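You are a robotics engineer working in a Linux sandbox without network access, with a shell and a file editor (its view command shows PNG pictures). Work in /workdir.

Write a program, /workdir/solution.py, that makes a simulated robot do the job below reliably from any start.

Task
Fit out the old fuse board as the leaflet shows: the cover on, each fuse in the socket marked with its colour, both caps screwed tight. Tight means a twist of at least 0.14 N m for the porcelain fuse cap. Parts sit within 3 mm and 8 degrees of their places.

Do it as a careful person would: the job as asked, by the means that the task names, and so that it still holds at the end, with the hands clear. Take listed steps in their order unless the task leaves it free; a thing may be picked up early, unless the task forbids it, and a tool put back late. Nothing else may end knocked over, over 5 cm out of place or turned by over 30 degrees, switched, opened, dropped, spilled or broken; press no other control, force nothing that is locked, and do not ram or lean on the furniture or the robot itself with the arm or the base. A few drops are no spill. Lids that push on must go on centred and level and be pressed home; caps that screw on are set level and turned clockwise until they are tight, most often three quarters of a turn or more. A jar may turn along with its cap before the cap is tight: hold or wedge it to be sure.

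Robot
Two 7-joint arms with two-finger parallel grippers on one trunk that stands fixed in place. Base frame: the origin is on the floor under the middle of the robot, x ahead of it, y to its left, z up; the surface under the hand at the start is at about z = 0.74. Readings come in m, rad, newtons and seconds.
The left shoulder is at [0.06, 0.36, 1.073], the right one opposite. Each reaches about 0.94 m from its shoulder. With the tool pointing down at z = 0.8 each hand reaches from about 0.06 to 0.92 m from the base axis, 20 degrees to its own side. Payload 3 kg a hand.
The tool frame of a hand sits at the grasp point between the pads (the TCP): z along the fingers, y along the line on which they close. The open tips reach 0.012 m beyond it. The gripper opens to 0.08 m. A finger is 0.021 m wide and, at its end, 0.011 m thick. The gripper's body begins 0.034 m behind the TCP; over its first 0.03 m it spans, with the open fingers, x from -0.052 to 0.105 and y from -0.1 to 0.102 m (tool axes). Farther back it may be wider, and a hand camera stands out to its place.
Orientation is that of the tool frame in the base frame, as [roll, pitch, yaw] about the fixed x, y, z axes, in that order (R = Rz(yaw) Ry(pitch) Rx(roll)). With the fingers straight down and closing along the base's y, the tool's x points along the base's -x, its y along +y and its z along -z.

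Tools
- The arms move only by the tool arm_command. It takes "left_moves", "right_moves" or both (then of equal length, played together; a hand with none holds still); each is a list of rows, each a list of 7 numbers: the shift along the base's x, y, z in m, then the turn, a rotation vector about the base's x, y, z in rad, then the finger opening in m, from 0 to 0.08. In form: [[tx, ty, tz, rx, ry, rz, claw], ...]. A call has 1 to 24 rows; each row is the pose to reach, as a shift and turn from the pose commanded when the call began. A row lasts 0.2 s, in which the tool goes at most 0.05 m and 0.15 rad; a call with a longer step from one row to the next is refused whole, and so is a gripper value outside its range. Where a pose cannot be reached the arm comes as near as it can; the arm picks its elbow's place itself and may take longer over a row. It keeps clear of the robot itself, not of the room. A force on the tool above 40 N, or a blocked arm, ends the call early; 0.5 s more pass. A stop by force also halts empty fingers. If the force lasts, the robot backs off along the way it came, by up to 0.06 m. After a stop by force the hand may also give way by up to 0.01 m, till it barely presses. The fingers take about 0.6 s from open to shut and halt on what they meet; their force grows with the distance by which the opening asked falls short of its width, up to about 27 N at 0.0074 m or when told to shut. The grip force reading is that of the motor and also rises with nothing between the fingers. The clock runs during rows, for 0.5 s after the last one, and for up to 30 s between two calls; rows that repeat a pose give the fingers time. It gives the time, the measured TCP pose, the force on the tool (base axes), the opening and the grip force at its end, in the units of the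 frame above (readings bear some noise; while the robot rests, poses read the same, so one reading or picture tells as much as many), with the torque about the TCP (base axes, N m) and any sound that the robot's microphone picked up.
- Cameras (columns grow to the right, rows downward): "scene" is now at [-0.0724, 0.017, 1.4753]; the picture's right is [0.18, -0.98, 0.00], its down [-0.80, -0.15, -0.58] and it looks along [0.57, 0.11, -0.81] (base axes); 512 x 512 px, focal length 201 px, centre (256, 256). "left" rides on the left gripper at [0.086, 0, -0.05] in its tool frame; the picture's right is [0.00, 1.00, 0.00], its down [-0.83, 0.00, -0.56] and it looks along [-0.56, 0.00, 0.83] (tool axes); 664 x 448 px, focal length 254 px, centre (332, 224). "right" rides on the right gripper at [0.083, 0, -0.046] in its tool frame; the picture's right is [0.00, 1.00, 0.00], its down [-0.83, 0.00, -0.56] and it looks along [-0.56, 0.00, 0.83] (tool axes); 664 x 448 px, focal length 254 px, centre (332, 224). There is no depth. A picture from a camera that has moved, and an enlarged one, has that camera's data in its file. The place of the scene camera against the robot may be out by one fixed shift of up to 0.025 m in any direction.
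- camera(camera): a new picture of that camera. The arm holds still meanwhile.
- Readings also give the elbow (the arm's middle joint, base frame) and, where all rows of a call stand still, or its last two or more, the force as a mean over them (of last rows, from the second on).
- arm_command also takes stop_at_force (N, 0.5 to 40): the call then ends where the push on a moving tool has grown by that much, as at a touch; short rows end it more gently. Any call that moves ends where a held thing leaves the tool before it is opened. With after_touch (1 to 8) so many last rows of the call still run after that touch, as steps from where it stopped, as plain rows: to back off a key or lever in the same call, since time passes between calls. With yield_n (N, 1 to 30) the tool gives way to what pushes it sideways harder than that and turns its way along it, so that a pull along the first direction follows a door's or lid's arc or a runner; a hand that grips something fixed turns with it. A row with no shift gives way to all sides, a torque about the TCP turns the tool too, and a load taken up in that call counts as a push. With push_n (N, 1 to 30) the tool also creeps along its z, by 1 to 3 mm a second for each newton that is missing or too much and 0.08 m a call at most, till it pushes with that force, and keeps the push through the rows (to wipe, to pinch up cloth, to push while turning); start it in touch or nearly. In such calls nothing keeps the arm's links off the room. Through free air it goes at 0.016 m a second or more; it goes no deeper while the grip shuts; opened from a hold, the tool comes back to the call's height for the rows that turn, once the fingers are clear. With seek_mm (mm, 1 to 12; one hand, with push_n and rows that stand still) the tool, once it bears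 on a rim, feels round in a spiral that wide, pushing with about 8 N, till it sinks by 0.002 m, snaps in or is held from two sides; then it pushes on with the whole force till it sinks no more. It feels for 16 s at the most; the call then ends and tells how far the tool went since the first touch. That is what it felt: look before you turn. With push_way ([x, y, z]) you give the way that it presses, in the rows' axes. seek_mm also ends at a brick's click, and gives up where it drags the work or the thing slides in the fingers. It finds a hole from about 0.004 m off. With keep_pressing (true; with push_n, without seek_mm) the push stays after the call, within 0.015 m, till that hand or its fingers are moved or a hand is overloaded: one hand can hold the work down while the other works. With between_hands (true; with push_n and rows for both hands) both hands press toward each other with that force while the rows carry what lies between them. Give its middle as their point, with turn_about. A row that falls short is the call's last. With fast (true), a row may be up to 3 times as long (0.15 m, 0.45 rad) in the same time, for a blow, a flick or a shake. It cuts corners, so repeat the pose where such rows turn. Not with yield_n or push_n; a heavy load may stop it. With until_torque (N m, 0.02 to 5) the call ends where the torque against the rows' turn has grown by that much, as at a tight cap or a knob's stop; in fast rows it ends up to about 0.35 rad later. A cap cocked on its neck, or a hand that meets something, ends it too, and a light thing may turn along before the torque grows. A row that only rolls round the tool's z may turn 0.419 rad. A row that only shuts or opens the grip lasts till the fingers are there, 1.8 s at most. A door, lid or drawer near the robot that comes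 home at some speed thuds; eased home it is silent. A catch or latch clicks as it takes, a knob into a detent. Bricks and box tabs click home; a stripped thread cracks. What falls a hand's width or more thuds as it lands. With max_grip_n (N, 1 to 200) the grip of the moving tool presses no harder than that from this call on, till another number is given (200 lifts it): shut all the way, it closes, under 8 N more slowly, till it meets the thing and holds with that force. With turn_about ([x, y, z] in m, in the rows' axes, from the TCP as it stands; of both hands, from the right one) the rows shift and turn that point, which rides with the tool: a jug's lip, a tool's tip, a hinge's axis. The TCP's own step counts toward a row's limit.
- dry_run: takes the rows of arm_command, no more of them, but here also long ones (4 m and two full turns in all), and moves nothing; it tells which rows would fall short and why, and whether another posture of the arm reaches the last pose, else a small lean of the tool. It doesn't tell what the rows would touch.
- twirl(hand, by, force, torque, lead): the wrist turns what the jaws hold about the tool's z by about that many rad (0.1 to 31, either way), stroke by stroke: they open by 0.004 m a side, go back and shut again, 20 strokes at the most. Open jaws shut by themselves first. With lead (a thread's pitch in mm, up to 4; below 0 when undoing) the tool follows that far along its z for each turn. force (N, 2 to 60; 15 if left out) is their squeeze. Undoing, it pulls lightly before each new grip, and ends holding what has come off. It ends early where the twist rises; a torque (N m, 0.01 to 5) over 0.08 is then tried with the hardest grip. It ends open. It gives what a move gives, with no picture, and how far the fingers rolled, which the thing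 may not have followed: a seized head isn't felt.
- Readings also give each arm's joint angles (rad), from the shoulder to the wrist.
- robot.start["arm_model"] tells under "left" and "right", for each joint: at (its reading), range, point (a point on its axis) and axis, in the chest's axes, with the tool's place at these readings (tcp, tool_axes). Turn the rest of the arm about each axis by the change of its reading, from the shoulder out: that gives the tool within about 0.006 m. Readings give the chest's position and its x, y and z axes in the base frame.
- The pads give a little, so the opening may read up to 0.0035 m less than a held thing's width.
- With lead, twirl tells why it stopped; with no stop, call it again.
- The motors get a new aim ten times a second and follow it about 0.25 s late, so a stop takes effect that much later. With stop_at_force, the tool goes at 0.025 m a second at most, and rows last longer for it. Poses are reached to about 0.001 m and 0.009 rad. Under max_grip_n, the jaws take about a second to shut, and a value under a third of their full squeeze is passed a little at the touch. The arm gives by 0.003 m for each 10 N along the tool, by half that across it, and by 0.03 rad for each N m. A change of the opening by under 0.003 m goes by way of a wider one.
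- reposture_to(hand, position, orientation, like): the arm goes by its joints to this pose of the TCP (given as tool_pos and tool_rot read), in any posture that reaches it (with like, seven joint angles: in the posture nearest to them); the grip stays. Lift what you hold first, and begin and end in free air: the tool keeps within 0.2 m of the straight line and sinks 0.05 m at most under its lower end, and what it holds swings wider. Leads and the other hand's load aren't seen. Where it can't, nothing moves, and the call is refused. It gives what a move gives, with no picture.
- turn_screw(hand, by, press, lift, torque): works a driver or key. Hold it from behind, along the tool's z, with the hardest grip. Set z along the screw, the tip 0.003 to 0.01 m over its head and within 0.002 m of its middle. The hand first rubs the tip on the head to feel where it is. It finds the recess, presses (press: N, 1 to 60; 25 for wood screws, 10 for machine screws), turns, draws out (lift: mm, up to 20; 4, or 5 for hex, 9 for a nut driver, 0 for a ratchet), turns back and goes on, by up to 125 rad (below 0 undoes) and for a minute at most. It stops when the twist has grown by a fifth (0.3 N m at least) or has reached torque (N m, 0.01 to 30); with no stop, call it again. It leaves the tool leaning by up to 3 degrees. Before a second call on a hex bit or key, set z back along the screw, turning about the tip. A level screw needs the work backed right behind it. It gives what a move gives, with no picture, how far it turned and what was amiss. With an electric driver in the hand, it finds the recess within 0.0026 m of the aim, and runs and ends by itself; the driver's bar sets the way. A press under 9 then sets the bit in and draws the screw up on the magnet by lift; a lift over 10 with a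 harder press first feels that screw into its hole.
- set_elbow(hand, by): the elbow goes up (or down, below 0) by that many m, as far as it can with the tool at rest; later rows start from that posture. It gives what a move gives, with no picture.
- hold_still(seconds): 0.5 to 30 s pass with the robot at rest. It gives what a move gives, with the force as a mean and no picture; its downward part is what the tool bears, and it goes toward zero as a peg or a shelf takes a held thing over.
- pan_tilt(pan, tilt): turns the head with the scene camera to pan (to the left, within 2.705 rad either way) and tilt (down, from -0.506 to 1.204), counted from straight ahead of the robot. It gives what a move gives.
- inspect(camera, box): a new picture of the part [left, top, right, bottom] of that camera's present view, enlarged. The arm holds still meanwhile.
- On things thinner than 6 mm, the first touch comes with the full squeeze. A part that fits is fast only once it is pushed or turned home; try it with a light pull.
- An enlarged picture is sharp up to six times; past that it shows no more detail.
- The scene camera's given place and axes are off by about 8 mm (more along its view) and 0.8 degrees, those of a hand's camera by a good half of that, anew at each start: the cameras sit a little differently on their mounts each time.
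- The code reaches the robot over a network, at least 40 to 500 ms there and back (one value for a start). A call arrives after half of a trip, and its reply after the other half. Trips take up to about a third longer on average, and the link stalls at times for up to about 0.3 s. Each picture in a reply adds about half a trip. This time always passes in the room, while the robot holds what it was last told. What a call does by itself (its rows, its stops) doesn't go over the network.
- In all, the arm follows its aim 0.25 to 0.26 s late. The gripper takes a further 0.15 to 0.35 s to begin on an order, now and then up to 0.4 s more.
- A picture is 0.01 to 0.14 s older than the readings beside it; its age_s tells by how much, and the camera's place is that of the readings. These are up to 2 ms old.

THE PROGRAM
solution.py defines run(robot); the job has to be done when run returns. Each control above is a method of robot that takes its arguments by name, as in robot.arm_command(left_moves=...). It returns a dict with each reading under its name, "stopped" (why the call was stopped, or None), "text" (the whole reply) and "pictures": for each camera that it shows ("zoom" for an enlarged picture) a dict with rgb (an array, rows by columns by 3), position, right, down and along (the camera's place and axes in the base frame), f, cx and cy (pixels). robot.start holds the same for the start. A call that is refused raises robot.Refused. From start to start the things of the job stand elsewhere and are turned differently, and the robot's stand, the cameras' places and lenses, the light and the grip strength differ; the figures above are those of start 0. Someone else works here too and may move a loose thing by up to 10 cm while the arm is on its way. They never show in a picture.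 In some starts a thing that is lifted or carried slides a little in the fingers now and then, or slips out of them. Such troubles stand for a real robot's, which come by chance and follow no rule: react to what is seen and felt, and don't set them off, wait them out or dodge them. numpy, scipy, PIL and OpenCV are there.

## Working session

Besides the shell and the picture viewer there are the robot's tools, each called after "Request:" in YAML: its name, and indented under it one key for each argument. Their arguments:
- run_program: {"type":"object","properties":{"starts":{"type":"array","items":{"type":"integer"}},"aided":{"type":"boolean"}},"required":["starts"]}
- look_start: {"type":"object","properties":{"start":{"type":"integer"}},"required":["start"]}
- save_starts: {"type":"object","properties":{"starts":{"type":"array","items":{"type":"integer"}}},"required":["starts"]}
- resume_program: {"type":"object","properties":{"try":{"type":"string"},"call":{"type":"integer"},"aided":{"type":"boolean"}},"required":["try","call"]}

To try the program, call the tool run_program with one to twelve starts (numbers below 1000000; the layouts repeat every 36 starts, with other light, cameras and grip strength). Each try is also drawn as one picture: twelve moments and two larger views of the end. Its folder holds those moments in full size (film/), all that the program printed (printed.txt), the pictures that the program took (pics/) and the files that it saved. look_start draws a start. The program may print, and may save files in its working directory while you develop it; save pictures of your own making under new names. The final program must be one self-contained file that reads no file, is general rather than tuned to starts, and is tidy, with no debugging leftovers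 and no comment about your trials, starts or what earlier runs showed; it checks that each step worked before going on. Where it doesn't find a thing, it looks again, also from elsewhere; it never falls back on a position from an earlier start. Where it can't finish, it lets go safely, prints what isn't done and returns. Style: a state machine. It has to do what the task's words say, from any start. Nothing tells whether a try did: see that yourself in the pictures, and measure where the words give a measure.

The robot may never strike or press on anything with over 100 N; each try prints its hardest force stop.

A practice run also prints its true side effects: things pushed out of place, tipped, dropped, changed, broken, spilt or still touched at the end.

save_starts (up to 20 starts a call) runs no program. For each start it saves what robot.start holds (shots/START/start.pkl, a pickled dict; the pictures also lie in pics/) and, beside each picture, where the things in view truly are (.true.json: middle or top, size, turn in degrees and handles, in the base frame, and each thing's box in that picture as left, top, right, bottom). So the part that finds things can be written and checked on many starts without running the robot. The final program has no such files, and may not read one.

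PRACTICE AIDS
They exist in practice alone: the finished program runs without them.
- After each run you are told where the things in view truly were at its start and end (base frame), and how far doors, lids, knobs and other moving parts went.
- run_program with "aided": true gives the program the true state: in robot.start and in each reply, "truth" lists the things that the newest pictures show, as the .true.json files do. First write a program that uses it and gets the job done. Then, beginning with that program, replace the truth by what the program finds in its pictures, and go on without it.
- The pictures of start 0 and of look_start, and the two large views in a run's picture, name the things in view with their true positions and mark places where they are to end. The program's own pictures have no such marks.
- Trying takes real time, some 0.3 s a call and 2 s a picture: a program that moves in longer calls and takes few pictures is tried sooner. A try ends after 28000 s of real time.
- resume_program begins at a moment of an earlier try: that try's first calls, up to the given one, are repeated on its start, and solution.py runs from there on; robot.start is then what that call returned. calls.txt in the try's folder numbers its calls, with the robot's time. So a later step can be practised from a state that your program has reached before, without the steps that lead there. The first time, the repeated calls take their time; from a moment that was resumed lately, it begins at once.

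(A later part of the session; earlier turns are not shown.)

```bash
cd /workdir && cat src/g_job.py | head -330
```

```text
# ---------------------------------------------------------------- the job

STEPS = ("cover", None), ("green fuse", "green"), ("red fuse", "red"), ("cap", "green"), ("cap", "red")
LOOKOUTS = np.array([(x, y, TABLE) for x, y in
                     ((0.6, -0.2), (0.5, 0.15), (0.8, 0.0), (0.8, -0.35), (0.45, -0.55), (0.35, -0.2))])
SIDES = -1.1, 0.0, 1.1  # rolls of the hand that show a thing from three sides
LEAST_SUPPORT = 35
ARMS_LENGTH = 1.0
PATIENCE = 12  # setbacks in one step
IN_HAND = np.array([0.003, 0.001, 0.004, 0.01, 0.06, 0.01])
IN_PLACE = np.array([0.002, 0.002, 0.005, 0.12, 0.12, 0])


class Job:
    """A state machine: each state is a method that returns the next. A Setback leads to recover."""

    def __init__(self, robot):
        self.robot = robot
        readings = dict(robot.start)
        self.arms = [Arm(robot, side, readings) for side in ("right", "left")]
        self.first_views = [arm.first_view for arm in self.arms]
        self.scene = None
        self.steps = list(STEPS)
        self.grips = grips(self.kind)
        self.target = None  # the step's part as it was last seen at rest
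        self.plan = None
        self.in_hand = None  # the pose of the held part in the tool's axes
        self.last_place = None  # where to begin a search
        self.proud = 0.0  # how far over its seat the part was last seen
        self.presses = 0  # how often it was worked home since it was put in
        self.tight = False
        self.setbacks = 0
        self.given_up = False

    def run(self):
        state = self.find_board
        while state:
            try:
                state = state()
            except (Setback, self.robot.Refused) as trouble:
                print(f"Setback in {state.__name__}: {trouble}")
                self.setbacks += 1
                state = None if state == self.finish else self.finish if self.given_up else self.recover
            if self.setbacks > PATIENCE and not self.given_up:
                state = self.give_up

    # -- states

    def find_board(self):
        self.rise(self.arms[0])
        self.rest(self.arms[1])
        for view in chain(self.first_views, map(self.look_at, LOOKOUTS)):
            boards = detect(view, "board")
            if boards and boards[0].score > SURE:
                self.scene = Scene(boards[0])
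                return self.survey
        raise Setback("the board is nowhere to be seen")

    def survey(self):
        """Look at the board from three sides and from close by: take stock, and fit the camera's mount."""
        arm, scene = self.arm, self.scene
        views, self.first_views, sights = self.first_views, [], []
        for roll in SIDES:
            views.append(self.look_at(scene.board.at + 0.03 * UP, roll))
            sights.append(arm.look(scene.board.points))
        self.fit_mount(sights, 0.015)
        scene.survey(views)
        for roll in (1.7, 0.6):
            pose = arm.within_reach(pointing_down(scene.board.at + 0.14 * UP, arm.bearing(scene.board.at) + roll))
            if arm.clearance(pose, scene.obstacles(), arm.opening) > 0.01:
                self.travel(pose)
                sights.append(arm.look())
        self.fit_mount(sights, 0.006)
        arm.calibrated = True
        return self.prepare if self.target else self.choose

    def choose(self):
        """Take the surest of the known things that could be the step's part."""
        parts = [thing for thing in self.scene.loose if thing.kind == self.kind and thing.score > SURE]
        self.target = max(parts, key=lambda thing: thing.score, default=None)
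        self.last_place = self.scene.board.at
        return self.prepare if self.target else self.search

    def search(self):
        """Look round the table for the step's part, however it rests, and examine all that might be it."""
        def worth_a_look(place):
            return (any(distance(place, arm.shoulder) < ARMS_LENGTH for arm in self.arms)
                    and all(distance(place, other) > 0.02 for other in examined))

        scene, examined = self.scene, []
        for spot in [self.last_place, scene.board.at, *LOOKOUTS]:
            views = [self.look_at(spot, roll) for roll in SIDES]
            scene.follow_board(*views)
            for view in views:
                scene.note(view)
            places = [place for place in scene.suspects(views, self.kind) if worth_a_look(place)][:3]
            places.append(Thing(self.kind, self.seat_pose).middle)
            ranks = [distance(place, self.last_place) + 0.06 * rank for rank, place in enumerate(places)]
            for place in filter(worth_a_look, np.array(places)[np.argsort(ranks)]):
                examined.append(place)
                self.target = self.examine(place)
                if self.target:
                    return self.check if self.sits_level(self.target) else self.prepare
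        self.setbacks += PATIENCE // 2
        raise Setback(f"the {self.kind} is nowhere to be seen")

    def prepare(self):
        """Settle which arm takes the part, how, and whether it must be put down on the way."""
        scene, part = self.scene, self.target
        scene.settle(part)
        picks = self.picks()
        self.plan = self.cheapest([plan for plan in picks if plan.grip.fits]) or self.detour(picks)
        if not self.plan:
            known, scene.loose = scene.loose, [thing for thing in scene.loose if thing.score > SURE or thing is part]
            return self.prepare if scene.loose != known else self.drag
        self.change_to(self.plan.arm)
        return self.approach if self.arm.calibrated else self.survey

    def drag(self):
        """Where the fingers cannot get round the part, draw it into the open with their shut tips."""
        arm, pose, shift = next(self.drags(), (None, None, None))
        if not arm:
            self.setbacks += PATIENCE // 4
            raise Setback(f"there is no way to take the {self.kind} where it is")
        self.change_to(arm)
        if not arm.calibrated:
            return self.survey
        arm.unwind()
        arm.opening = 0
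        self.travel(raised(pose, HOVER))
        if arm.sink(raised(pose, -2 * STEP), 4 * STEP):
            arm.rows(np.linspace(np.zeros(6), (*shift, 0, 0, 0), 16), push_n=TOUCH, push_way=[0, 0, -1])
        arm.go(raised(arm.pose, HOVER), pace=0.3)
        self.last_place = self.target.middle + shift
        self.setbacks += 1
        return self.search

    def approach(self):
        """Go over the part and see whether all is still as planned."""
        arm, plan, scene, known = self.arm, self.plan, self.scene, self.target
        arm.unwind()
        arm.opening = plan.grip.opening
        self.travel(backed(plan.pick, HOVER))
        view = arm.look()
        scene.loose.remove(known)
        scene.follow_board(view)
        scene.note(view)
        guesses = [thing for thing in [known, *scene.loose]
                   if thing.kind == self.kind and distance(thing.at, known.at) < 0.6 * known.radius]
        part = max((self.refit(guess, view) for guess in guesses), key=lambda thing: thing.score)
        if part.score < FAINT:
            raise Setback(f"the {self.kind} is not where it was seen")
        self.target = part
        scene.settle(part)
        pick = best_pose(arm, tool_poses(self.kind, part.pose, plan.grip.hold), scene.obstacles(part), arm.opening)[1]
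        if pick is None:
            self.setbacks += 1
            arm.spoilt.append(plan.pick)
            return self.prepare
        plan.pick = pick
        return self.grasp

    def grasp(self):
        """Go down round the part, look once more, shut the fingers and lift."""
        arm, plan = self.arm, self.plan
        hold = inverse(self.target.pose) @ plan.pick
        self.reach_down(plan.pick)
        part = self.refit(self.target, arm.look(self.target.points))
        if part.score < GLIMPSED or distance((part.pose @ hold)[:3, 3], plan.pick[:3, 3]) > 0.005:
            raise Setback(f"the {self.kind} is not between the fingers")
        arm.creep(part.pose @ hold)
        self.in_hand = inverse(hold)
        self.in_hand[::2, 3] = (inverse(arm.pose) @ part.pose)[::2, 3]
        self.scene.loose.remove(self.target)
        arm.grip(0)
        self.check_hold()
        self.presses = 0
        if arm.go(raised(arm.pose, 0.01), stop_at_force=2 * TOUCH):
            self.let_go(plan.grip.opening)
            raise Setback(f"the {self.kind} does not come free")
        arm.go(arm.within_reach(raised(arm.pose, HOVER - 0.01)))
        return self.carry

    def carry(self):
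        """Bring the part over its place, and measure both it and the board there."""
        arm, scene = self.arm, self.scene
        self.check_hold()
        above = LONGEST_SLIDE + STEP + (self.part.entry if self.plan.spot is None else 0)
        goal = self.goal
        self.travel(raised(self.tool_for(goal), above))
        if self.plan.spot is not None:
            return self.put_down
        if not scene.follow_board(self.look_past_part()) and not self.plan.setbacks:
            raise Setback("the board is not seen where it was")
        if distance(self.goal[:3, 3], goal[:3, 3]) > 0.01:
            return self.carry
        self.measure_hold()
        return self.insert

    def set_aside(self):
        """Find a free spot for the held part: in a good stance if the hold allows it, else as it hangs."""
        plan = replace(self.plan, grip=replace(self.plan.grip, hold=inverse(self.in_hand)))
        height = max(0.02, Thing(self.kind, self.in_hand).points[:, 2].max())
        hanging = [(0, pointing_down(spot + height * UP, self.arm.bearing(spot)) @ self.in_hand)
                   for spot in self.scene.free_spots(self.held.radius)[:40]]
        self.plan = self.detour([plan]) or self.cheapest([plan], hanging) or self.plan
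        if self.plan.spot is None:
            raise Setback(f"there is no room to put the {self.kind} down")
        return self.carry

    def put_down(self):
        """Set the part on the table, to take it anew from there."""
        down = self.tool_for(self.goal)
        self.measure_hold()
        with suppress(Setback):
            down = self.tool_for(self.goal)
        self.arm.sink(raised(down, -0.002), 3 * STEP)
        self.last_place = self.held.middle
        self.setbacks += 1
        self.let_go(self.plan.grip.opening)
        return self.finish if self.given_up else self.search

    def insert(self):
        """Lower the part into its place; where it catches, feel for the way in."""
        arm = self.arm
        home = self.tool_for(self.goal)
        deepest = home[2, 3] + (THREAD_DEPTH if self.kind == "cap" else 0)
        limit = deepest - 0.003
        if self.kind != "cover":  # the fingers stop short of the socket's rim
            limit = max(limit, TABLE + RIM_TOP * MM - lowest(home, FINGER_BOXES) + 0.002)
            deepest = max(deepest, limit)
        arm.sink(raised(home, limit - home[2, 3]), home[2, 3] + self.part.entry + 2 * STEP - limit)
        self.check_hold()
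        if arm.height > deepest + 0.0025:
            self.feel_in()
        if arm.height > deepest + 0.005:
            arm.go(raised(arm.pose, 0.03))
            raise Setback(f"the {self.kind} did not go in")
        self.let_go(self.plan.grip.opening)
        return self.check

    def check(self):
        """See from two sides how the part sits, and what it still needs."""
        if max(self.arm.overreach(self.over_seat(HOVER, 0.0))) > -0.005:
            self.change_to(self.board_arm)
        if not self.arm.calibrated:
            return self.survey
        views = []
        for roll in (0.4, 1.8):
            self.travel(self.arm.within_reach(self.over_seat(HOVER, self.arm.mirror * roll)))
            views.append(self.arm.look())
        if not self.scene.follow_board(*views):
            raise Setback("the board is not where it was")
        self.target = part = self.seen_in_place(views)
        if part.score < self.part.likeness:
            raise Setback(f"the {self.kind} is not in its place")
        self.proud = part.at[2] - self.seat_pose[2, 3]
        if self.sits_level(part) and self.proud < 0.002 and (self.tight or self.kind != "cap"):
            return self.next_step
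        self.setbacks += 1
        if self.kind == "cap" and self.proud < THREAD_DEPTH + 0.002 and self.sits_level(part):
            return self.tighten
        return self.seat if self.sits_level(part) and self.presses < 3 else self.prepare

    def seat(self):
        """Take hold again, higher up, and work the part home."""
        self.arm.opening = opening = self.part.width + SPARE_OPENING
        pose = self.over_seat(self.proud, self.arm.mirror * (0.25, 1.8)[self.setbacks % 2])
        if self.kind == "cover":
            pose = raised(self.tool_for(self.seat_pose, holding_at(self.part.tips_home)), self.proud)
        self.reach_down(pose)
        self.arm.creep(pose)
        self.arm.grip(0)
        self.feel_in()
        self.presses += 1
        self.let_go(opening)
        return self.check

    def tighten(self):
        """Screw the cap down stroke by stroke, slowly near its end, until its twist rises."""
        arm = self.arm
        arm.opening = opening = self.part.width + 0.01
        proud, first_roll = self.proud, arm.mirror * MID_STROKE + STROKE / 2
        self.reach_down(self.over_seat(proud, first_roll))
        while proud > -THREAD_PITCH:
            arm.creep(self.over_seat(max(proud, 0), first_roll))
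            arm.grip(0)
            step = 0.3 if proud > THREAD_PITCH * STROKE / (2 * np.pi) + 0.001 else 0.125
            if arm.screw(STROKE, step, THREAD_PITCH * (proud > 0), until_torque=0.12) and self.twist_home():
                self.tight = True
                break
            turned = first_roll - arm.roll
            proud -= THREAD_PITCH * max(turned, 1) / (2 * np.pi)
            arm.grip(opening)
            arm.screw(-turned, 0.4)
        self.let_go(opening)
        return self.check

    def next_step(self):
        kind, label = self.steps.pop(0)
        self.scene.fitted[label] = kind
        self.scene.reshape_board()
        self.plan, self.tight, self.setbacks = None, False, 0
        self.arm.spoilt.clear()
        if not self.steps:
            return self.finish
        self.grips = grips(self.kind)
        return self.choose

    def recover(self):
        """After a setback: get clear, and go on from what is seen of the place where it happened."""
        arm = self.arm
        self.last_place = arm.pose[:3, 3] * (1, 1, 0) + TABLE * UP
        if not self.holding:
            self.let_go(max(arm.opening, 0.04))
        if not self.scene:
            return self.find_board
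        if self.holding:
            self.scene.follow_board(self.look_at(self.scene.board.at))
            self.plan.setbacks += 1
            return self.carry if self.plan.setbacks < 2 else self.set_aside
        if self.plan:
            arm.spoilt.append(self.plan.pick)
        if not arm.calibrated:
            self.scene.follow_board(self.look_at(self.scene.board.at))
        return self.search if arm.calibrated else self.survey
```

```bash
cd /workdir && cat src/g_job.py | tail -n +331
```

```text
    def give_up(self):
        self.given_up = True
        return self.set_aside if self.holding else self.finish

    def finish(self):
        """Get the hand clear, and tell how the job stands."""
        left = ", ".join(f"{kind} ({label} socket)" if label else kind for kind, label in self.steps)
        print(f"Not done: {left}" if left else "The board is fitted out.")
        if self.holding:
            self.arm.go(raised(self.arm.pose, TABLE - self.held.points[:, 2].min()), stop_at_force=TOUCH)
        self.let_go(max(self.arm.opening, 0.04))
        self.rise(self.arm)
        return None

    # -- the step at hand

    @property
    def kind(self):
        return self.steps[0][0]

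    @property
    def part(self):
        return PARTS[self.kind]

    @property
    def seat_pose(self):
        return self.scene.place_on_board(self.steps[0][1], self.part.seat)

    @property
    def board_arm(self):
        return min(self.arms, key=lambda arm: distance(arm.shoulder, self.scene.board.at))

    @property
    def goal(self):
        return self.seat_pose if self.plan.spot is None else self.plan.spot

    @property
    def held(self):
        return Thing(self.kind, self.arm.pose @ self.in_hand, SURE)

    @property
    def holding(self):
        return self.in_hand is not None and abs(self.arm.gap - self.plan.grip.width + 0.001) < 0.004

    # -- planning

    def picks(self, shift=(0, 0, 0)):
        """The ways to take the part where it rests, or would after this shift, the cheapest first."""
        obstacles, found = self.scene.obstacles(self.target), []
        for grip in self.grips:
            poses = tool_poses(self.kind, frame(shift) @ self.target.pose, grip.hold)
            for arm in self.arms:
                cost, pick = best_pose(arm, poses, obstacles, grip.opening)
                if pick is not None:
                    found.append(Plan(cost + grip.cost + 0.5 * (arm is not self.arm), arm, grip, pick))
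        return sorted(found, key=lambda plan: plan.cost)

    def drags(self):
        """Ways to drag the part to where it can be taken: the arm, its pose on the part's top, and the shift."""
        part, obstacles = self.target, self.scene.obstacles(self.target)
        turns = np.arange(12) * np.pi / 6
        ways = [spin(turn)[:3, 0] for turn in turns]
        if self.kind != "cover" and abs(part.pose[2, 2]) < 0.8:  # along its axis, so that it does not roll
            ways = [unit(part.pose[:3, 2] * (sign, sign, 0)) for sign in (1, -1)]
        walls = cKDTree(obstacles[obstacles[:, 2] > part.points[:, 2].min() + 0.005, :2])
        shifts = [length * way for length, way in product((0.035, 0.06), ways)]
        for shift in shifts:
            room = [walls.query((part.points + share * shift)[:, :2])[0].min() for share in np.linspace(0, 1, 12)]
            if min(room) > min(room[0] - 0.001, 0.008) and self.picks(shift):
                top = frame((*(part.middle + 0.006 * unit(shift))[:2], part.points[:, 2].max()))
                for tilt, arm in product(TILTS, self.arms):
                    poses = [top @ holding_at(0, tilt, yaw=turn) for turn in turns]
                    pose = best_pose(arm, poses, np.vstack([obstacles, obstacles - shift]), 0)[1]
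                    if pose is not None:
                        yield arm, pose, shift

    def cheapest(self, picks, spots=((0, None),)):
        """The best way on from one of these picks: to the part's place, or to one of these (cost, spot) pairs."""
        obstacles, best, least = self.scene.obstacles(self.target), None, np.inf
        for plan, (toll, spot) in product(picks, spots):
            where, opening = (self.seat_pose, None) if spot is None else (spot, plan.grip.opening)
            cost = plan.cost + toll
            if cost < least:
                cost += best_pose(plan.arm, tool_poses(self.kind, where, plan.grip.hold), obstacles, opening)[0]
            if cost < least:
                best, least = replace(plan, cost=cost, spot=spot), cost
        return best

    def detour(self, picks):
        """A plan that puts the part down on the free table, as near to upright as one of these picks allows."""
        poses = stances(self.kind)
        for rank, stance in enumerate(poses):
            able = [plan for plan in picks if tool_poses(self.kind, raised(stance, TABLE), plan.grip.hold)]
            if able and (plan := self.cheapest(able, self.handy_spots(stance, poses[:max(rank, 1)]))):
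                return plan
        return None

    def handy_spots(self, stance, better):
        """Poses in this stance on the free table near the board, each with the cost of going on to a better one."""
        def dip(grip, poses, height):
            tools = chain(*(tool_poses(self.kind, raised(pose, height), grip.hold) for pose in poses))
            return max((-tool[2, 2] for tool in tools), default=0)

        part, board = self.target, self.scene.board
        grip = max(self.grips, key=lambda grip: min(
            dip(grip, [stance], TABLE), dip(grip, better, TABLE + self.part.seat * grip.fits)) - 0.1 * grip.cost)
        obstacles, found = self.scene.obstacles(part), []
        spots = self.scene.free_spots(Thing(self.kind, UPRIGHT).radius, part)[:160:4]
        headings = np.arange(1 if stance is UPRIGHT and self.kind != "cover" else 8) * np.pi / 4
        for spot, heading in product(spots, headings):
            pose = frame(spot, heading * UP) @ stance
            for arm in sorted(self.arms, key=lambda arm: arm is not self.board_arm):
                cost = best_pose(arm, tool_poses(self.kind, pose, grip.hold), obstacles, grip.opening)[0]
                if cost < np.inf:
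                    cost += distance(spot, board.at) + distance(spot, part.at) + 2 * (arm is not self.board_arm)
                    found.append((cost, pose))
                    break
        return sorted(found, key=lambda entry: entry[0])

    def tool_for(self, goal, hold=None):
        """The tool pose that has the part at this goal."""
        hold = inverse(self.in_hand) if hold is None else hold
        pose = best_pose(self.arm, tool_poses(self.kind, goal, hold), self.scene.obstacles())[1]
        if pose is None:
            raise Setback(f"the {self.kind} cannot be brought to its place as it is held")
        return pose

    def over_seat(self, height, roll):
        """The tool pose with this roll, upright and this high over where it would hold the seated part."""
        return self.arm.join(np.r_[self.arm.split(raised(self.seat_pose @ holding_at(self.part.tips_home), height))[:6], roll])

    # -- looking

    def aim_at(self, spot, roll):
        self.rise(self.arm)
        self.arm.unwind()
        if not self.holding:
            self.arm.opening = 0.08
        self.arm.go(self.arm.viewpoint(spot, roll))

    def look_at(self, spot, roll=0.0):
        self.aim_at(spot, roll)
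        return self.look_past_part()

    def look_past_part(self):
        view = self.arm.look()
        if self.holding:
            view.hide(self.held.points)
        return view

    def examine(self, place):
        """Look at a place from three sides, enlarged; gives the step's part if it is there."""
        around = place + (0.03 + Thing(self.kind, UPRIGHT).radius) * CUBE[np.abs(CUBE).sum(1) == 1]
        views = []
        for roll in SIDES[::-1] if self.arm.roll > self.arm.split(self.arm.viewpoint(place))[6] else SIDES:
            self.aim_at(place, roll)
            views.append(self.arm.look(around))
        part = self.scene.identify(views, self.kind, place, self.seen_in_place(views))
        return part if part.score > self.part.likeness and part.support > LEAST_SUPPORT else None

    def refit(self, part, view):
        turn_shows = self.kind == "cover" or abs(part.pose[2, 2]) < 0.8
        slack = RESTING * (1, 1, 1, 1, 1, turn_shows)
        return fit(Thing(self.kind, part.pose), [view], slack, 0.004, behind=self.scene.board)

    def fit_mount(self, sights, within):
        """Fit the board and the camera's mount to several pictures at once."""
        for share in (1, 0.4):
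            fit(self.scene.board, sights, FLAT, within * share, mount_slack=np.repeat((0.004, 0.006), 3))
        if self.scene.board.score < SURE:
            self.arm.mount[:] = 0
            raise Setback("the pictures of the board do not agree")

    def measure_hold(self):
        """Find the part in the fingers, where it may have slid down or swung round."""
        tool, held = self.arm.pose, self.held
        view = self.arm.look(np.vstack([held.points, held.points - LONGEST_SLIDE * UP]))
        for swings in ((0,), (0.2, -0.2), (0.45, -0.45, 0.7, -0.7)):
            tries = [fit(Thing(self.kind, raised(tool @ frame(turn=(0, angle, 0)) @ self.in_hand, -slide)),
                         [view], IN_HAND, 0.003, tool, self.scene.board)
                     for angle, slide in product(swings, np.linspace(0, LONGEST_SLIDE, 6))]
            best = max(tries, key=lambda thing: thing.score - 10 * distance(thing.at, held.at))
            if best.score > FAINT:
                self.in_hand = inverse(tool) @ best.pose
                return

    def seen_in_place(self, views):
        """The best match for the step's part in its place on the board."""
        return max((fit(Thing(self.kind, raised(self.seat_pose, proud)), views, IN_PLACE, 0.004, behind=self.scene.board)
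                    for proud in np.arange(5) * 0.004), key=lambda thing: thing.support)

    def sits_level(self, part):
        """Is the part upright over its seat, and no higher than where it enters?"""
        pose = inverse(self.seat_pose) @ part.pose
        off = Thing(self.kind, pose).middle[:2]
        return pose[2, 2] > np.cos(self.part.lean) and np.linalg.norm(off) < 0.008 and pose[2, 3] < 0.02

    # -- moving

    def rise(self, arm):
        if arm.height < OVER_ALL - 0.01:
            arm.go(arm.within_reach(raised(arm.pose, OVER_ALL - arm.height)))

    def rest(self, arm):
        self.rise(arm)
        arm.go(arm.resting)

    def change_to(self, arm):
        if arm is not self.arm:
            self.rest(self.arm)
            self.arm = arm

    def travel(self, goal):
        """Move to a pose by the lowest route that keeps clear of all things."""
        arm, obstacles = self.arm, self.scene.obstacles()
        start = arm.pose
        load = None if self.in_hand is None else Thing(self.kind, self.in_hand).points
        routes = [[goal]] + [[arm.within_reach(raised(pose, max(0, height - pose[2, 3]))) for pose in (start, goal)]
                             + [goal] for height in (0.89, 0.96, OVER_ALL)]

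        def risk(route):
            gaps = np.array([arm.clearance(pose, obstacles, max(arm.opening, arm.gap), load)
                             for pose in arm.path([start, *route], 0.015)])
            return (np.maximum(1 - gaps / ROOMY, 0) ** 3 + 0.005).sum()

        if arm.go(*min(routes, key=risk)):
            arm.spoilt.append(goal)
            raise Setback("the arm did not get to its pose")

    def reach_down(self, pose):
        """Bring the open fingers down along their length, to a last step from the pose."""
        self.travel(backed(pose, HOVER))
        if self.arm.go(backed(pose, STEP), stop_at_force=TOUCH):
            raise Setback("the fingers did not get down")

    def feel_in(self):
        self.arm.rows([np.zeros(6)] * 4, push_n=6, seek_mm=3, push_way=[0, 0, -1])

    def twist_home(self):
        """Turn on by small steps while measuring the twist; tells whether it got high enough."""
        twists = []
        for _ in range(12):
            self.arm.screw(0.04, 0.04)
            twists.append(self.arm.twist)
            self.arm.grip(0)
            twists.append(self.arm.twist)
            if np.mean(twists[-4:]) > TIGHT_TWIST and len(twists) >= 4:
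                return True
        return False

    def let_go(self, opening):
        """Open the fingers and draw them back."""
        self.in_hand = None
        self.arm.grip(opening)
        if self.arm.height < 0.87:
            self.arm.go(backed(self.arm.pose, HOVER), pace=0.5)

    def check_hold(self):
        if not self.holding:
            raise Setback(f"the {self.kind} is not in the fingers")


def run(robot):
    Job(robot).run()
```

```bash
cd /workdir && cat src/a_shapes.py src/b_vision.py
```

```text
"""Fit out the fuse board: the cover, the green fuse, the red fuse, then both caps.

Things are found with the hand cameras, by laying their known outlines on the pictures' edges. Each part is
looked at before it is gripped, measured in the fingers before it is put in, and looked at again in its place.
The job itself is the state machine Job at the end of this file.
"""
from contextlib import suppress
from dataclasses import dataclass, replace
from functools import cached_property
from itertools import chain, product

import cv2
import numpy as np
from scipy.spatial import cKDTree
from scipy.spatial.transform import Rotation

MM = 0.001
TABLE = 0.74
UP = np.array([0.0, 0.0, 1.0])
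UPRIGHT = np.eye(4)


class Setback(Exception):
    """A step did not work out."""


# ---------------------------------------------------------------- poses (4 x 4 matrices)

def frame(shift=(0, 0, 0), turn=(0, 0, 0)):
    """The pose with this shift and rotation vector."""
    pose = np.eye(4)
    pose[:3, :3] = cv2.Rodrigues(np.array(turn, float))[0]
    pose[:3, 3] = shift
    return pose


def spin(angle):
    return frame(turn=angle * UP)


def raised(pose, by):
    return frame(by * UP) @ pose


def backed(pose, by):
    """A tool pose drawn back along its fingers."""
    return pose @ frame(-by * UP)


def inverse(pose):
    return np.linalg.inv(pose)


def apply(pose, points):
    return np.asarray(points) @ pose[:3, :3].T + pose[:3, 3]


def rotvec(pose):
    return Rotation.from_matrix(pose[:3, :3]).as_rotvec()


def unit(vectors):
    return vectors / (np.linalg.norm(vectors, axis=-1, keepdims=True) + 1e-12)


def distance(one, other):
    return float(np.linalg.norm(one - other))


def wrap(angle):
    return (angle + np.pi) % (2 * np.pi) - np.pi


def swing(start, end):
    """The rotation vector that turns one direction into another by the shortest way."""
    normal = np.cross(start, end)
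    return unit(normal) * np.arctan2(np.linalg.norm(normal), start @ end)


def pointing_down(at, yaw, tilt=0.0):
    """A tool pose. At yaw 0 the camera looks along +x; a positive tilt lifts the camera's side of the hand."""
    return frame(at, yaw * UP) @ frame(turn=(0, np.pi + tilt, 0))


# ---------------------------------------------------------------- shapes (mm, foot at z = 0)

def drum(material, *profile, at=(0, 0)):
    """A convex round piece, given by (radius, height) pairs."""
    angles = np.linspace(0, 2 * np.pi, 48, endpoint=False)
    circle = np.column_stack([np.cos(angles), np.sin(angles), 0 * angles])
    return material, np.vstack([circle * radius + (*at, z) for radius, z in profile]) * MM


def block(material, length, width, low, high, at=(0, 0), bevel=0):
    """A box with bevelled edges; points are spread over its top so that it can serve as an obstacle."""
    points = []
    for axis in range(3):
        half = np.array([length, width, high - low]) / 2 - bevel * (np.arange(3) != axis)
        points += product(*((-h, h) for h in half))
    points += product(*(np.linspace(-h, h, int(h / 4) + 2) for h in half[:2]), [half[2]])
    return material, (np.array(points) + (*at, (low + high) / 2)) * MM


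def fuse_shape(colour):
    return [drum("porcelain", (4.5, 6), (10.7, 12.4), (10.7, 19.6)),
            drum(colour, (10.75, 19.6), (10.75, 44.2)),
            drum("porcelain", (10.7, 44.2), (10.7, 45.7), (7, 50)),
            drum(colour, (4.6, 50.1))]


SOCKET_X, SOCKET_Y, LABEL_Y, SLAB_TOP, RIM_TOP = (-31, 31), 16, -38, 21, 62.2


def board_shape(labels=("green", "red"), covered=False):
    pieces = [block("slate", 200, 130, 1, SLAB_TOP, bevel=2.4)]
    pieces += [drum("brass", (4.1, 21), (2.5, 22.8), at=at) for at in product((-88, 88), (-53, 53))]
    if covered:
        pieces.append(block("brown", 122, 54, SLAB_TOP, 57, at=(0, SOCKET_Y), bevel=1.2))
    for x, colour in zip(SOCKET_X, labels):
        at = x, SOCKET_Y
        if not covered:
            pieces.append(drum("porcelain", (22, SLAB_TOP), (22, 41.4), (19, 50.3), at=at))
        pieces += [drum("porcelain", (19, 57 if covered else 50.3), (19, 61.2), (18, RIM_TOP), at=at),
                   drum("hollow", (14.5, 62), at=at), block(colour, 42, 28, 20.9, 21.1, at=(x, LABEL_Y))]
    return pieces


SHAPES = {
    "board": board_shape(),
    "cover": [block("brown", 122, 54, 0, 36, bevel=1.2)] + [drum("hole", (20, 36.1), at=(x, 0)) for x in SOCKET_X],
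    "green fuse": fuse_shape("green"),
    "red fuse": fuse_shape("red"),
    "cap": [drum("brass", (12.2, 0), (13.3, 2), (13.3, 13)), drum("porcelain", (17.1, 13), (17.2, 28.5), (15.1, 33)),
            drum("hole", (11, -0.1))],
    "stand": [block("wood", 144, 44, 0, 26, bevel=1), drum("blue", (10.7, 26), (10.7, 50.2)),
              drum("porcelain", (10.7, 50.2), (10.7, 51.7), (7, 56)), drum("blue", (4.6, 56.1))],
    "leaflet": [("porcelain", np.array([(96.5 * x, 212 * y, 265 * (1 - abs(x)))
                                        for x, y in product(np.linspace(-1, 1, 41), np.linspace(-1, 1, 31))]) * MM)],
}


@dataclass(eq=False)
class Thing:
    kind: str
    pose: np.ndarray
    score: float = 0.0
    shape: list = None
    support: float = 0.0  # how many more of its edge points were found than missed

    def __post_init__(self):
        self.shape = self.shape or SHAPES[self.kind]

    @property
    def at(self):
        return self.pose[:3, 3]

    @property
    def points(self):
        return apply(self.pose, np.vstack([points for _, points in self.shape]))

    @property
    def middle(self):
        points = apply(inverse(self.pose), self.points)
        return apply(self.pose, (points.min(0) + points.max(0)) / 2)

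    @property
    def radius(self):
        return np.linalg.norm((self.points - self.middle)[:, :2], axis=1).max()


# A round part can be upright, lie on its side, be about to topple onto it, or stand on its head;
# the cover can be upright, stand on an end, lie on a side, or lie on its top.
ROUND_TURNS = (0, 0, 0), (0, np.pi / 2, 0), (0, np.pi / 2 + 0.3, 0), (0, np.pi, 0)
COVER_TURNS = (0, 0, 0), (0, -np.pi / 2, 0), (np.pi / 2, 0, 0), (0, np.pi, 0)


def stances(kind):
    """The poses in which a part rests over the origin, the nearest to upright first."""
    found = []
    for turn in COVER_TURNS if kind == "cover" else ROUND_TURNS:
        points = Thing(kind, frame(turn=turn)).points
        shift = (points.min(0) + points.max(0)) * (-0.5, -0.5, 0) - points.min(0) * UP
        found.append(frame(shift, turn) if any(turn) else UPRIGHT)
    return found


# ---------------------------------------------------------------- seeing

# Range of (lightness, greenness, warmth) of each material, against the table's own.
MATERIALS = {
    "table": ((-1.0, 0.6), (-0.04, 0.05), (-0.08, 0.1)),
    "porcelain": ((-0.3, 1.2), (-0.14, -0.045), (-0.08, 0.14)),
    "slate": ((-1.6, -0.15), (-0.16, -0.055), (-0.22, 0.02)),
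    "brown": ((-1.6, -0.15), (-0.28, -0.11), (0.06, 0.5)),
    "red": ((-1.0, 0.5), (-0.8, -0.22), (0.12, 0.8)),
    "green": ((-1.0, 0.4), (0.06, 0.6), (-0.3, 0.06)),
    "blue": ((-1.2, 0.3), (-0.3, -0.05), (-0.8, -0.2)),
    "brass": ((-1.0, 0.7), (-0.08, 0.2), (0.15, 0.7)),
    "wood": ((-0.5, 0.7), (-0.11, 0.03), (0.17, 0.5)),
    "hole": ((-2.6, -0.6), (-0.14, 0.08), (-0.15, 0.2)),
    "hollow": ((-2.0, 0.2), (-0.14, 0.1), (-0.15, 0.4)),
}
COLOUR_STEP = np.array([0.3, 0.04, 0.08])
TYPICAL = {name: np.mean(ranges, axis=1) / COLOUR_STEP for name, ranges in MATERIALS.items()}
OPPONENT = np.array([[0.33, 0.33, 0.33], [-3.0, 6.0, -3.0], [1.5, 0.0, -1.5]])
MASKED = 255
# What the hand hides of its own camera's picture: (inner y, outer y, z) of pad and finger, and the palm's edge.
FINGER_SECTIONS = ((0, 0.013, 0.014), (0, 0.013, -0.011)), ((0.002, 0.015, -0.008), (0.004, 0.036, -0.07))
PALM_EDGE = 0.7


def colour_features(rgb):
    red, green, blue = np.moveaxis(np.log(np.maximum(rgb, 0) + 8), -1, 0)
    return np.stack([(red + green + blue) / 3, green - (red + blue) / 2, (red - blue) / 2], -1)


def sample(image, pixels):
    """The image's values at (rows x columns x 2) pixel positions."""
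    return cv2.remap(image, np.float32(pixels), None, cv2.INTER_LINEAR)


def look_up(numbers, pixels):
    """The same for an image of piece numbers."""
    return cv2.remap(numbers, np.float32(pixels), None, cv2.INTER_NEAREST, borderValue=MASKED)


class View:
    """A hand camera's picture. mount, the correction of the camera's place, is shared by all its views."""

    def __init__(self, picture, tool, opening, mount):
        self.rgb = picture["rgb"].astype(np.float32)
        self.focal = picture["f"]
        self.centre = np.array([picture["cx"], picture["cy"]]) - 0.5
        axes = Rotation.from_matrix(np.column_stack([picture[k] for k in ("right", "down", "along")]))
        self.given = frame(picture["position"], axes.as_rotvec())
        self.tool, self.mount = tool, mount
        self.maps = {}
        self.masked = np.zeros(self.rgb.shape[:2], np.uint8)
        self.masked[max(0, int(self.centre[1] + PALM_EDGE * self.focal)):] = 1
        for side, section in product((-1, 1), FINGER_SECTIONS):
            self.hide(apply(tool, [(x, side * (opening / 2 + y), z) for inner, outer, z in section
                                   for x, y in product((-0.012, 0.012), (inner, outer))]))

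    @property
    def pose(self):
        return self.given @ frame(self.mount[:3], self.mount[3:])

    def project(self, points):
        pose = self.pose
        local = (points - pose[:3, 3]) @ pose[:3, :3]
        return self.centre + self.focal * local[..., :2] / np.maximum(local[..., 2:], 0.005)

    def hide(self, points):
        """Leave out of all searches what the picture shows between these points."""
        cv2.fillConvexPoly(self.masked, cv2.convexHull(np.int32(self.project(points))), 1)

    def shows(self, points):
        """For each point: is it in the picture, and not hidden?"""
        return sample(1 - np.float32(self.masked), self.project(points))

    def covers(self, thing, point):
        """Does the thing's outline enclose this point in the picture?"""
        outline = cv2.convexHull(np.float32(self.project(thing.points)))
        return cv2.pointPolygonTest(outline, self.project(point).tolist(), False) > 0

    @cached_property
    def colours(self):
        """Colour features of each pixel against those of the table round it."""
        features = colour_features(cv2.GaussianBlur(self.rgb, (0, 0), 0.8))
        coarse = features[::4, ::4]
        table = (np.abs(coarse[..., 1] - 0.12) < 0.05) & (coarse[..., 0] > np.median(coarse[..., 0]) - 0.7)
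        usual = np.median(coarse[table], axis=0) if table.any() else np.float32([4.8, 0.11, 0.04])
        weight = np.float32(table & (np.abs(coarse[..., 2] - usual[2]) < 0.12))
        local = cv2.GaussianBlur((coarse - usual) * weight[..., None], (0, 0), 9)
        local /= cv2.GaussianBlur(weight, (0, 0), 9)[..., None] + 0.03
        return features - usual - cv2.resize(local, features.shape[1::-1])

    def map(self, material):
        """How well each pixel fits a material, from 0 to 1."""
        if material not in self.maps:
            low, high = np.float32(MATERIALS[material]).T
            miss = (np.clip(self.colours, low, high) - self.colours) / np.float32(COLOUR_STEP)
            self.maps[material] = np.exp(-8 * (miss ** 2).sum(-1))
        return self.maps[material] * (1 - self.masked)

    def explained(self, known):
        """How well each pixel fits what should be there: the table, and the known things on it."""
        outlines = list(chain(*map(self.outlines, known)))
        numbers = self.draw(outlines)
        materials = ["table"] + [entry[0] for entry in outlines]
        return sum(self.map(name) * (numbers == number) for number, name in enumerate(materials))

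    def outlines(self, thing):
        """The thing's pieces from back to front: material, and the outline in its own axes and in pixels."""
        eye = apply(inverse(thing.pose), self.pose[:3, 3])
        found = []
        for material, points in thing.shape:
            level = points[0, 2]
            if level == points[-1, 2] and (eye[2] - level) * level < 0:  # a flat piece on the far face
                continue
            pixels = self.project(apply(thing.pose, points))
            hull = cv2.convexHull(np.float32(pixels), returnPoints=False)[:, 0]
            order = abs(eye[2] - (points[0, 2] + points[-1, 2]) / 2), np.linalg.norm(eye - points[0])
            found.append((order, material, points[hull], pixels[hull]))
        return [entry[1:] for entry in sorted(found, key=lambda entry: entry[0], reverse=True)]

    def draw(self, outlines):
        """An image of piece numbers; 0 is the background."""
        numbers = np.zeros(self.rgb.shape[:2], np.uint8)
        for number, (_, _, pixels) in enumerate(outlines, 1):
            cv2.fillConvexPoly(numbers, np.int32(np.clip(pixels, -3e4, 3e4) * 16), number, shift=4)
        numbers[self.masked > 0] = MASKED
        return numbers

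    def edges(self, thing, reach, behind=None):
        """Search the picture across the thing's outlines, up to reach pixels to each side.

        Gives points of the thing, their normals in the picture, the pixels where their edges are, and how
        clear each edge is."""
        backdrop = self.outlines(behind) if behind else []
        outlines = backdrop + self.outlines(thing)
        numbers = self.draw(outlines)
        materials = np.array(["table"] + [entry[0] for entry in outlines])
        typical = np.array([TYPICAL[name] for name in materials])
        points, normals, owners = [], [], []
        for number, (_, corners, pixels) in enumerate(outlines[len(backdrop):], len(backdrop) + 1):
            sides = np.roll(pixels, -1, axis=0) - pixels
            ends = np.r_[0, np.cumsum(np.linalg.norm(sides, axis=1))]
            marks = np.linspace(0, ends[-1], int(np.clip(ends[-1] / 4, 12, 90)), endpoint=False)
            side = np.minimum(np.searchsorted(ends, marks, "right"), len(sides)) - 1
            points.append(np.column_stack([np.interp(marks, ends, np.r_[c, c[0]]) for c in corners.T]))
            normals.append(unit(sides[side]) @ [[0, -1], [1, 0]])
            owners.append(np.full(len(marks), number))
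        points, normals, owners = map(np.concatenate, (points, normals, owners))
        places = apply(thing.pose, points)
        pixels = self.project(places)
        beside = look_up(numbers, pixels[:, None] + normals[:, None] * np.c_[[-1.5, 2.0, -reach - 3, reach + 3]])
        keep = (beside[:, 0] == owners) & (beside[:, 1] < owners) & (beside[:, 2:] != MASKED).all(1)
        contrast = typical[owners] - typical[beside[:, 1] * keep]
        keep &= np.linalg.norm(contrast, axis=1) > 1
        if behind:  # the board's raised pieces may hide what is lower than they are
            blinds = self.draw([entry for entry in backdrop if entry[1][:, 2].max() > 0.03])
            keep &= (places[:, 2] > TABLE + (RIM_TOP + 1) * MM) | (look_up(blinds, pixels[None])[0] == 0)
        points, normals, pixels, contrast = points[keep], normals[keep], pixels[keep], unit(contrast[keep])
        if not keep.any():
            return points, normals, pixels, np.zeros(0)

        steps = np.arange(-reach - 3, reach + 4)
        line = pixels[:, None] + normals[:, None] * steps[:, None]
        aside = normals[:, None, ::-1] * (1, -1)
        profile = sum(sample(self.rgb, line + k * aside) for k in (-1, 0, 1)) / 3
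        features = colour_features(profile) / COLOUR_STEP
        drop = features[:, 1:-5] + features[:, 2:-4] - features[:, 4:-2] - features[:, 5:-1]
        response = np.einsum("nkc,nc->nk", drop, contrast) / 2
        holes = materials[owners[keep]] == "hole"  # what shows through a hole may be lighter or darker
        response[holes] = np.abs(drop[holes, :, 0]) / 2
        best = np.argmax(response * (1 - 0.4 * (steps[3:-3] / reach) ** 2), axis=1)
        rows = np.arange(len(best))
        window = profile[rows[:, None], best[:, None] + np.arange(7)] @ OPPONENT.T
        inner, outer = window[:, :2].mean(1), window[:, -2:].mean(1)
        share = np.einsum("nkc,nc->nk", window[:, 1:-1] - outer[:, None], inner - outer)
        share /= ((inner - outer) ** 2).sum(1, keepdims=True) + 1e-6
        offset = steps[3:-3][best] + np.clip(share.sum(1) - 2.5, -1.5, 1.5)
        return points, normals, pixels + normals * offset[:, None], np.clip(response[rows, best] - 0.4, 0, 1)


def fit(thing, views, slack, start_within, axes=UPRIGHT, behind=None, mount_slack=np.zeros(6)):
    """Move a thing until its outlines lie on the pictures' edges, and score the match.

    slack is how far it may stray along and about the axes (0: not at all); behind is the board, if the thing may be seen
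    against it. With mount_slack the camera's mount is fitted as well."""
    slack = np.r_[slack, mount_slack]
    free = slack > 0
    mount, first_mount, first = views[0].mount, views[0].mount.copy(), thing.pose
    pivot = frame(thing.middle, rotvec(axes))
    change = np.zeros(12)

    def settle(values):
        change[free] = values * slack[free]
        thing.pose = pivot @ frame(change[:3], change[3:6]) @ inverse(pivot) @ first
        mount[:] = first_mount + change[6:]

    def misses():
        return np.concatenate([((view.project(apply(thing.pose, points)) - seen) * normals).sum(1)
                               for view, (points, normals, seen, _) in zip(views, found)])

    values = np.zeros(free.sum())
    scales = np.array([view.focal / distance(view.pose[:3, 3], pivot[:3, 3]) for view in views])
    for within in np.maximum(start_within * np.array([1, 0.6, 0.3, 0.15, 0]), 0.0006):
        reaches = np.int32(np.clip(within * scales, 2, 30))
        found = [view.edges(thing, reach, behind) for view, reach in zip(views, reaches)]
        clear = np.concatenate([entry[3] for entry in found])
        if clear.sum() < 8:
            thing.score = thing.support = 0.0
            return thing
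        spread = np.concatenate([np.full(len(entry[3]), 0.3 * reach) for entry, reach in zip(found, reaches)])
        miss = misses()
        slopes = []
        for nudge in np.eye(len(values)) * 0.01:
            settle(values + nudge)
            slopes.append((misses() - miss) / 0.01)
        slopes, step = np.array(slopes), np.zeros(len(values))
        for _ in range(6):
            weight = 0.2 * clear / (spread ** 2 + (miss + step @ slopes) ** 2)
            step = -np.linalg.solve(slopes * weight @ slopes.T + np.eye(len(values)), slopes @ (weight * miss) + values)
        values += step
        settle(values)
    hits = clear * (np.abs(misses()) < np.maximum(1.3, 2.5 * spread - 1))
    thing.score, thing.support = float(hits.mean()), float((2 * hits - 1).sum())
    return thing
```

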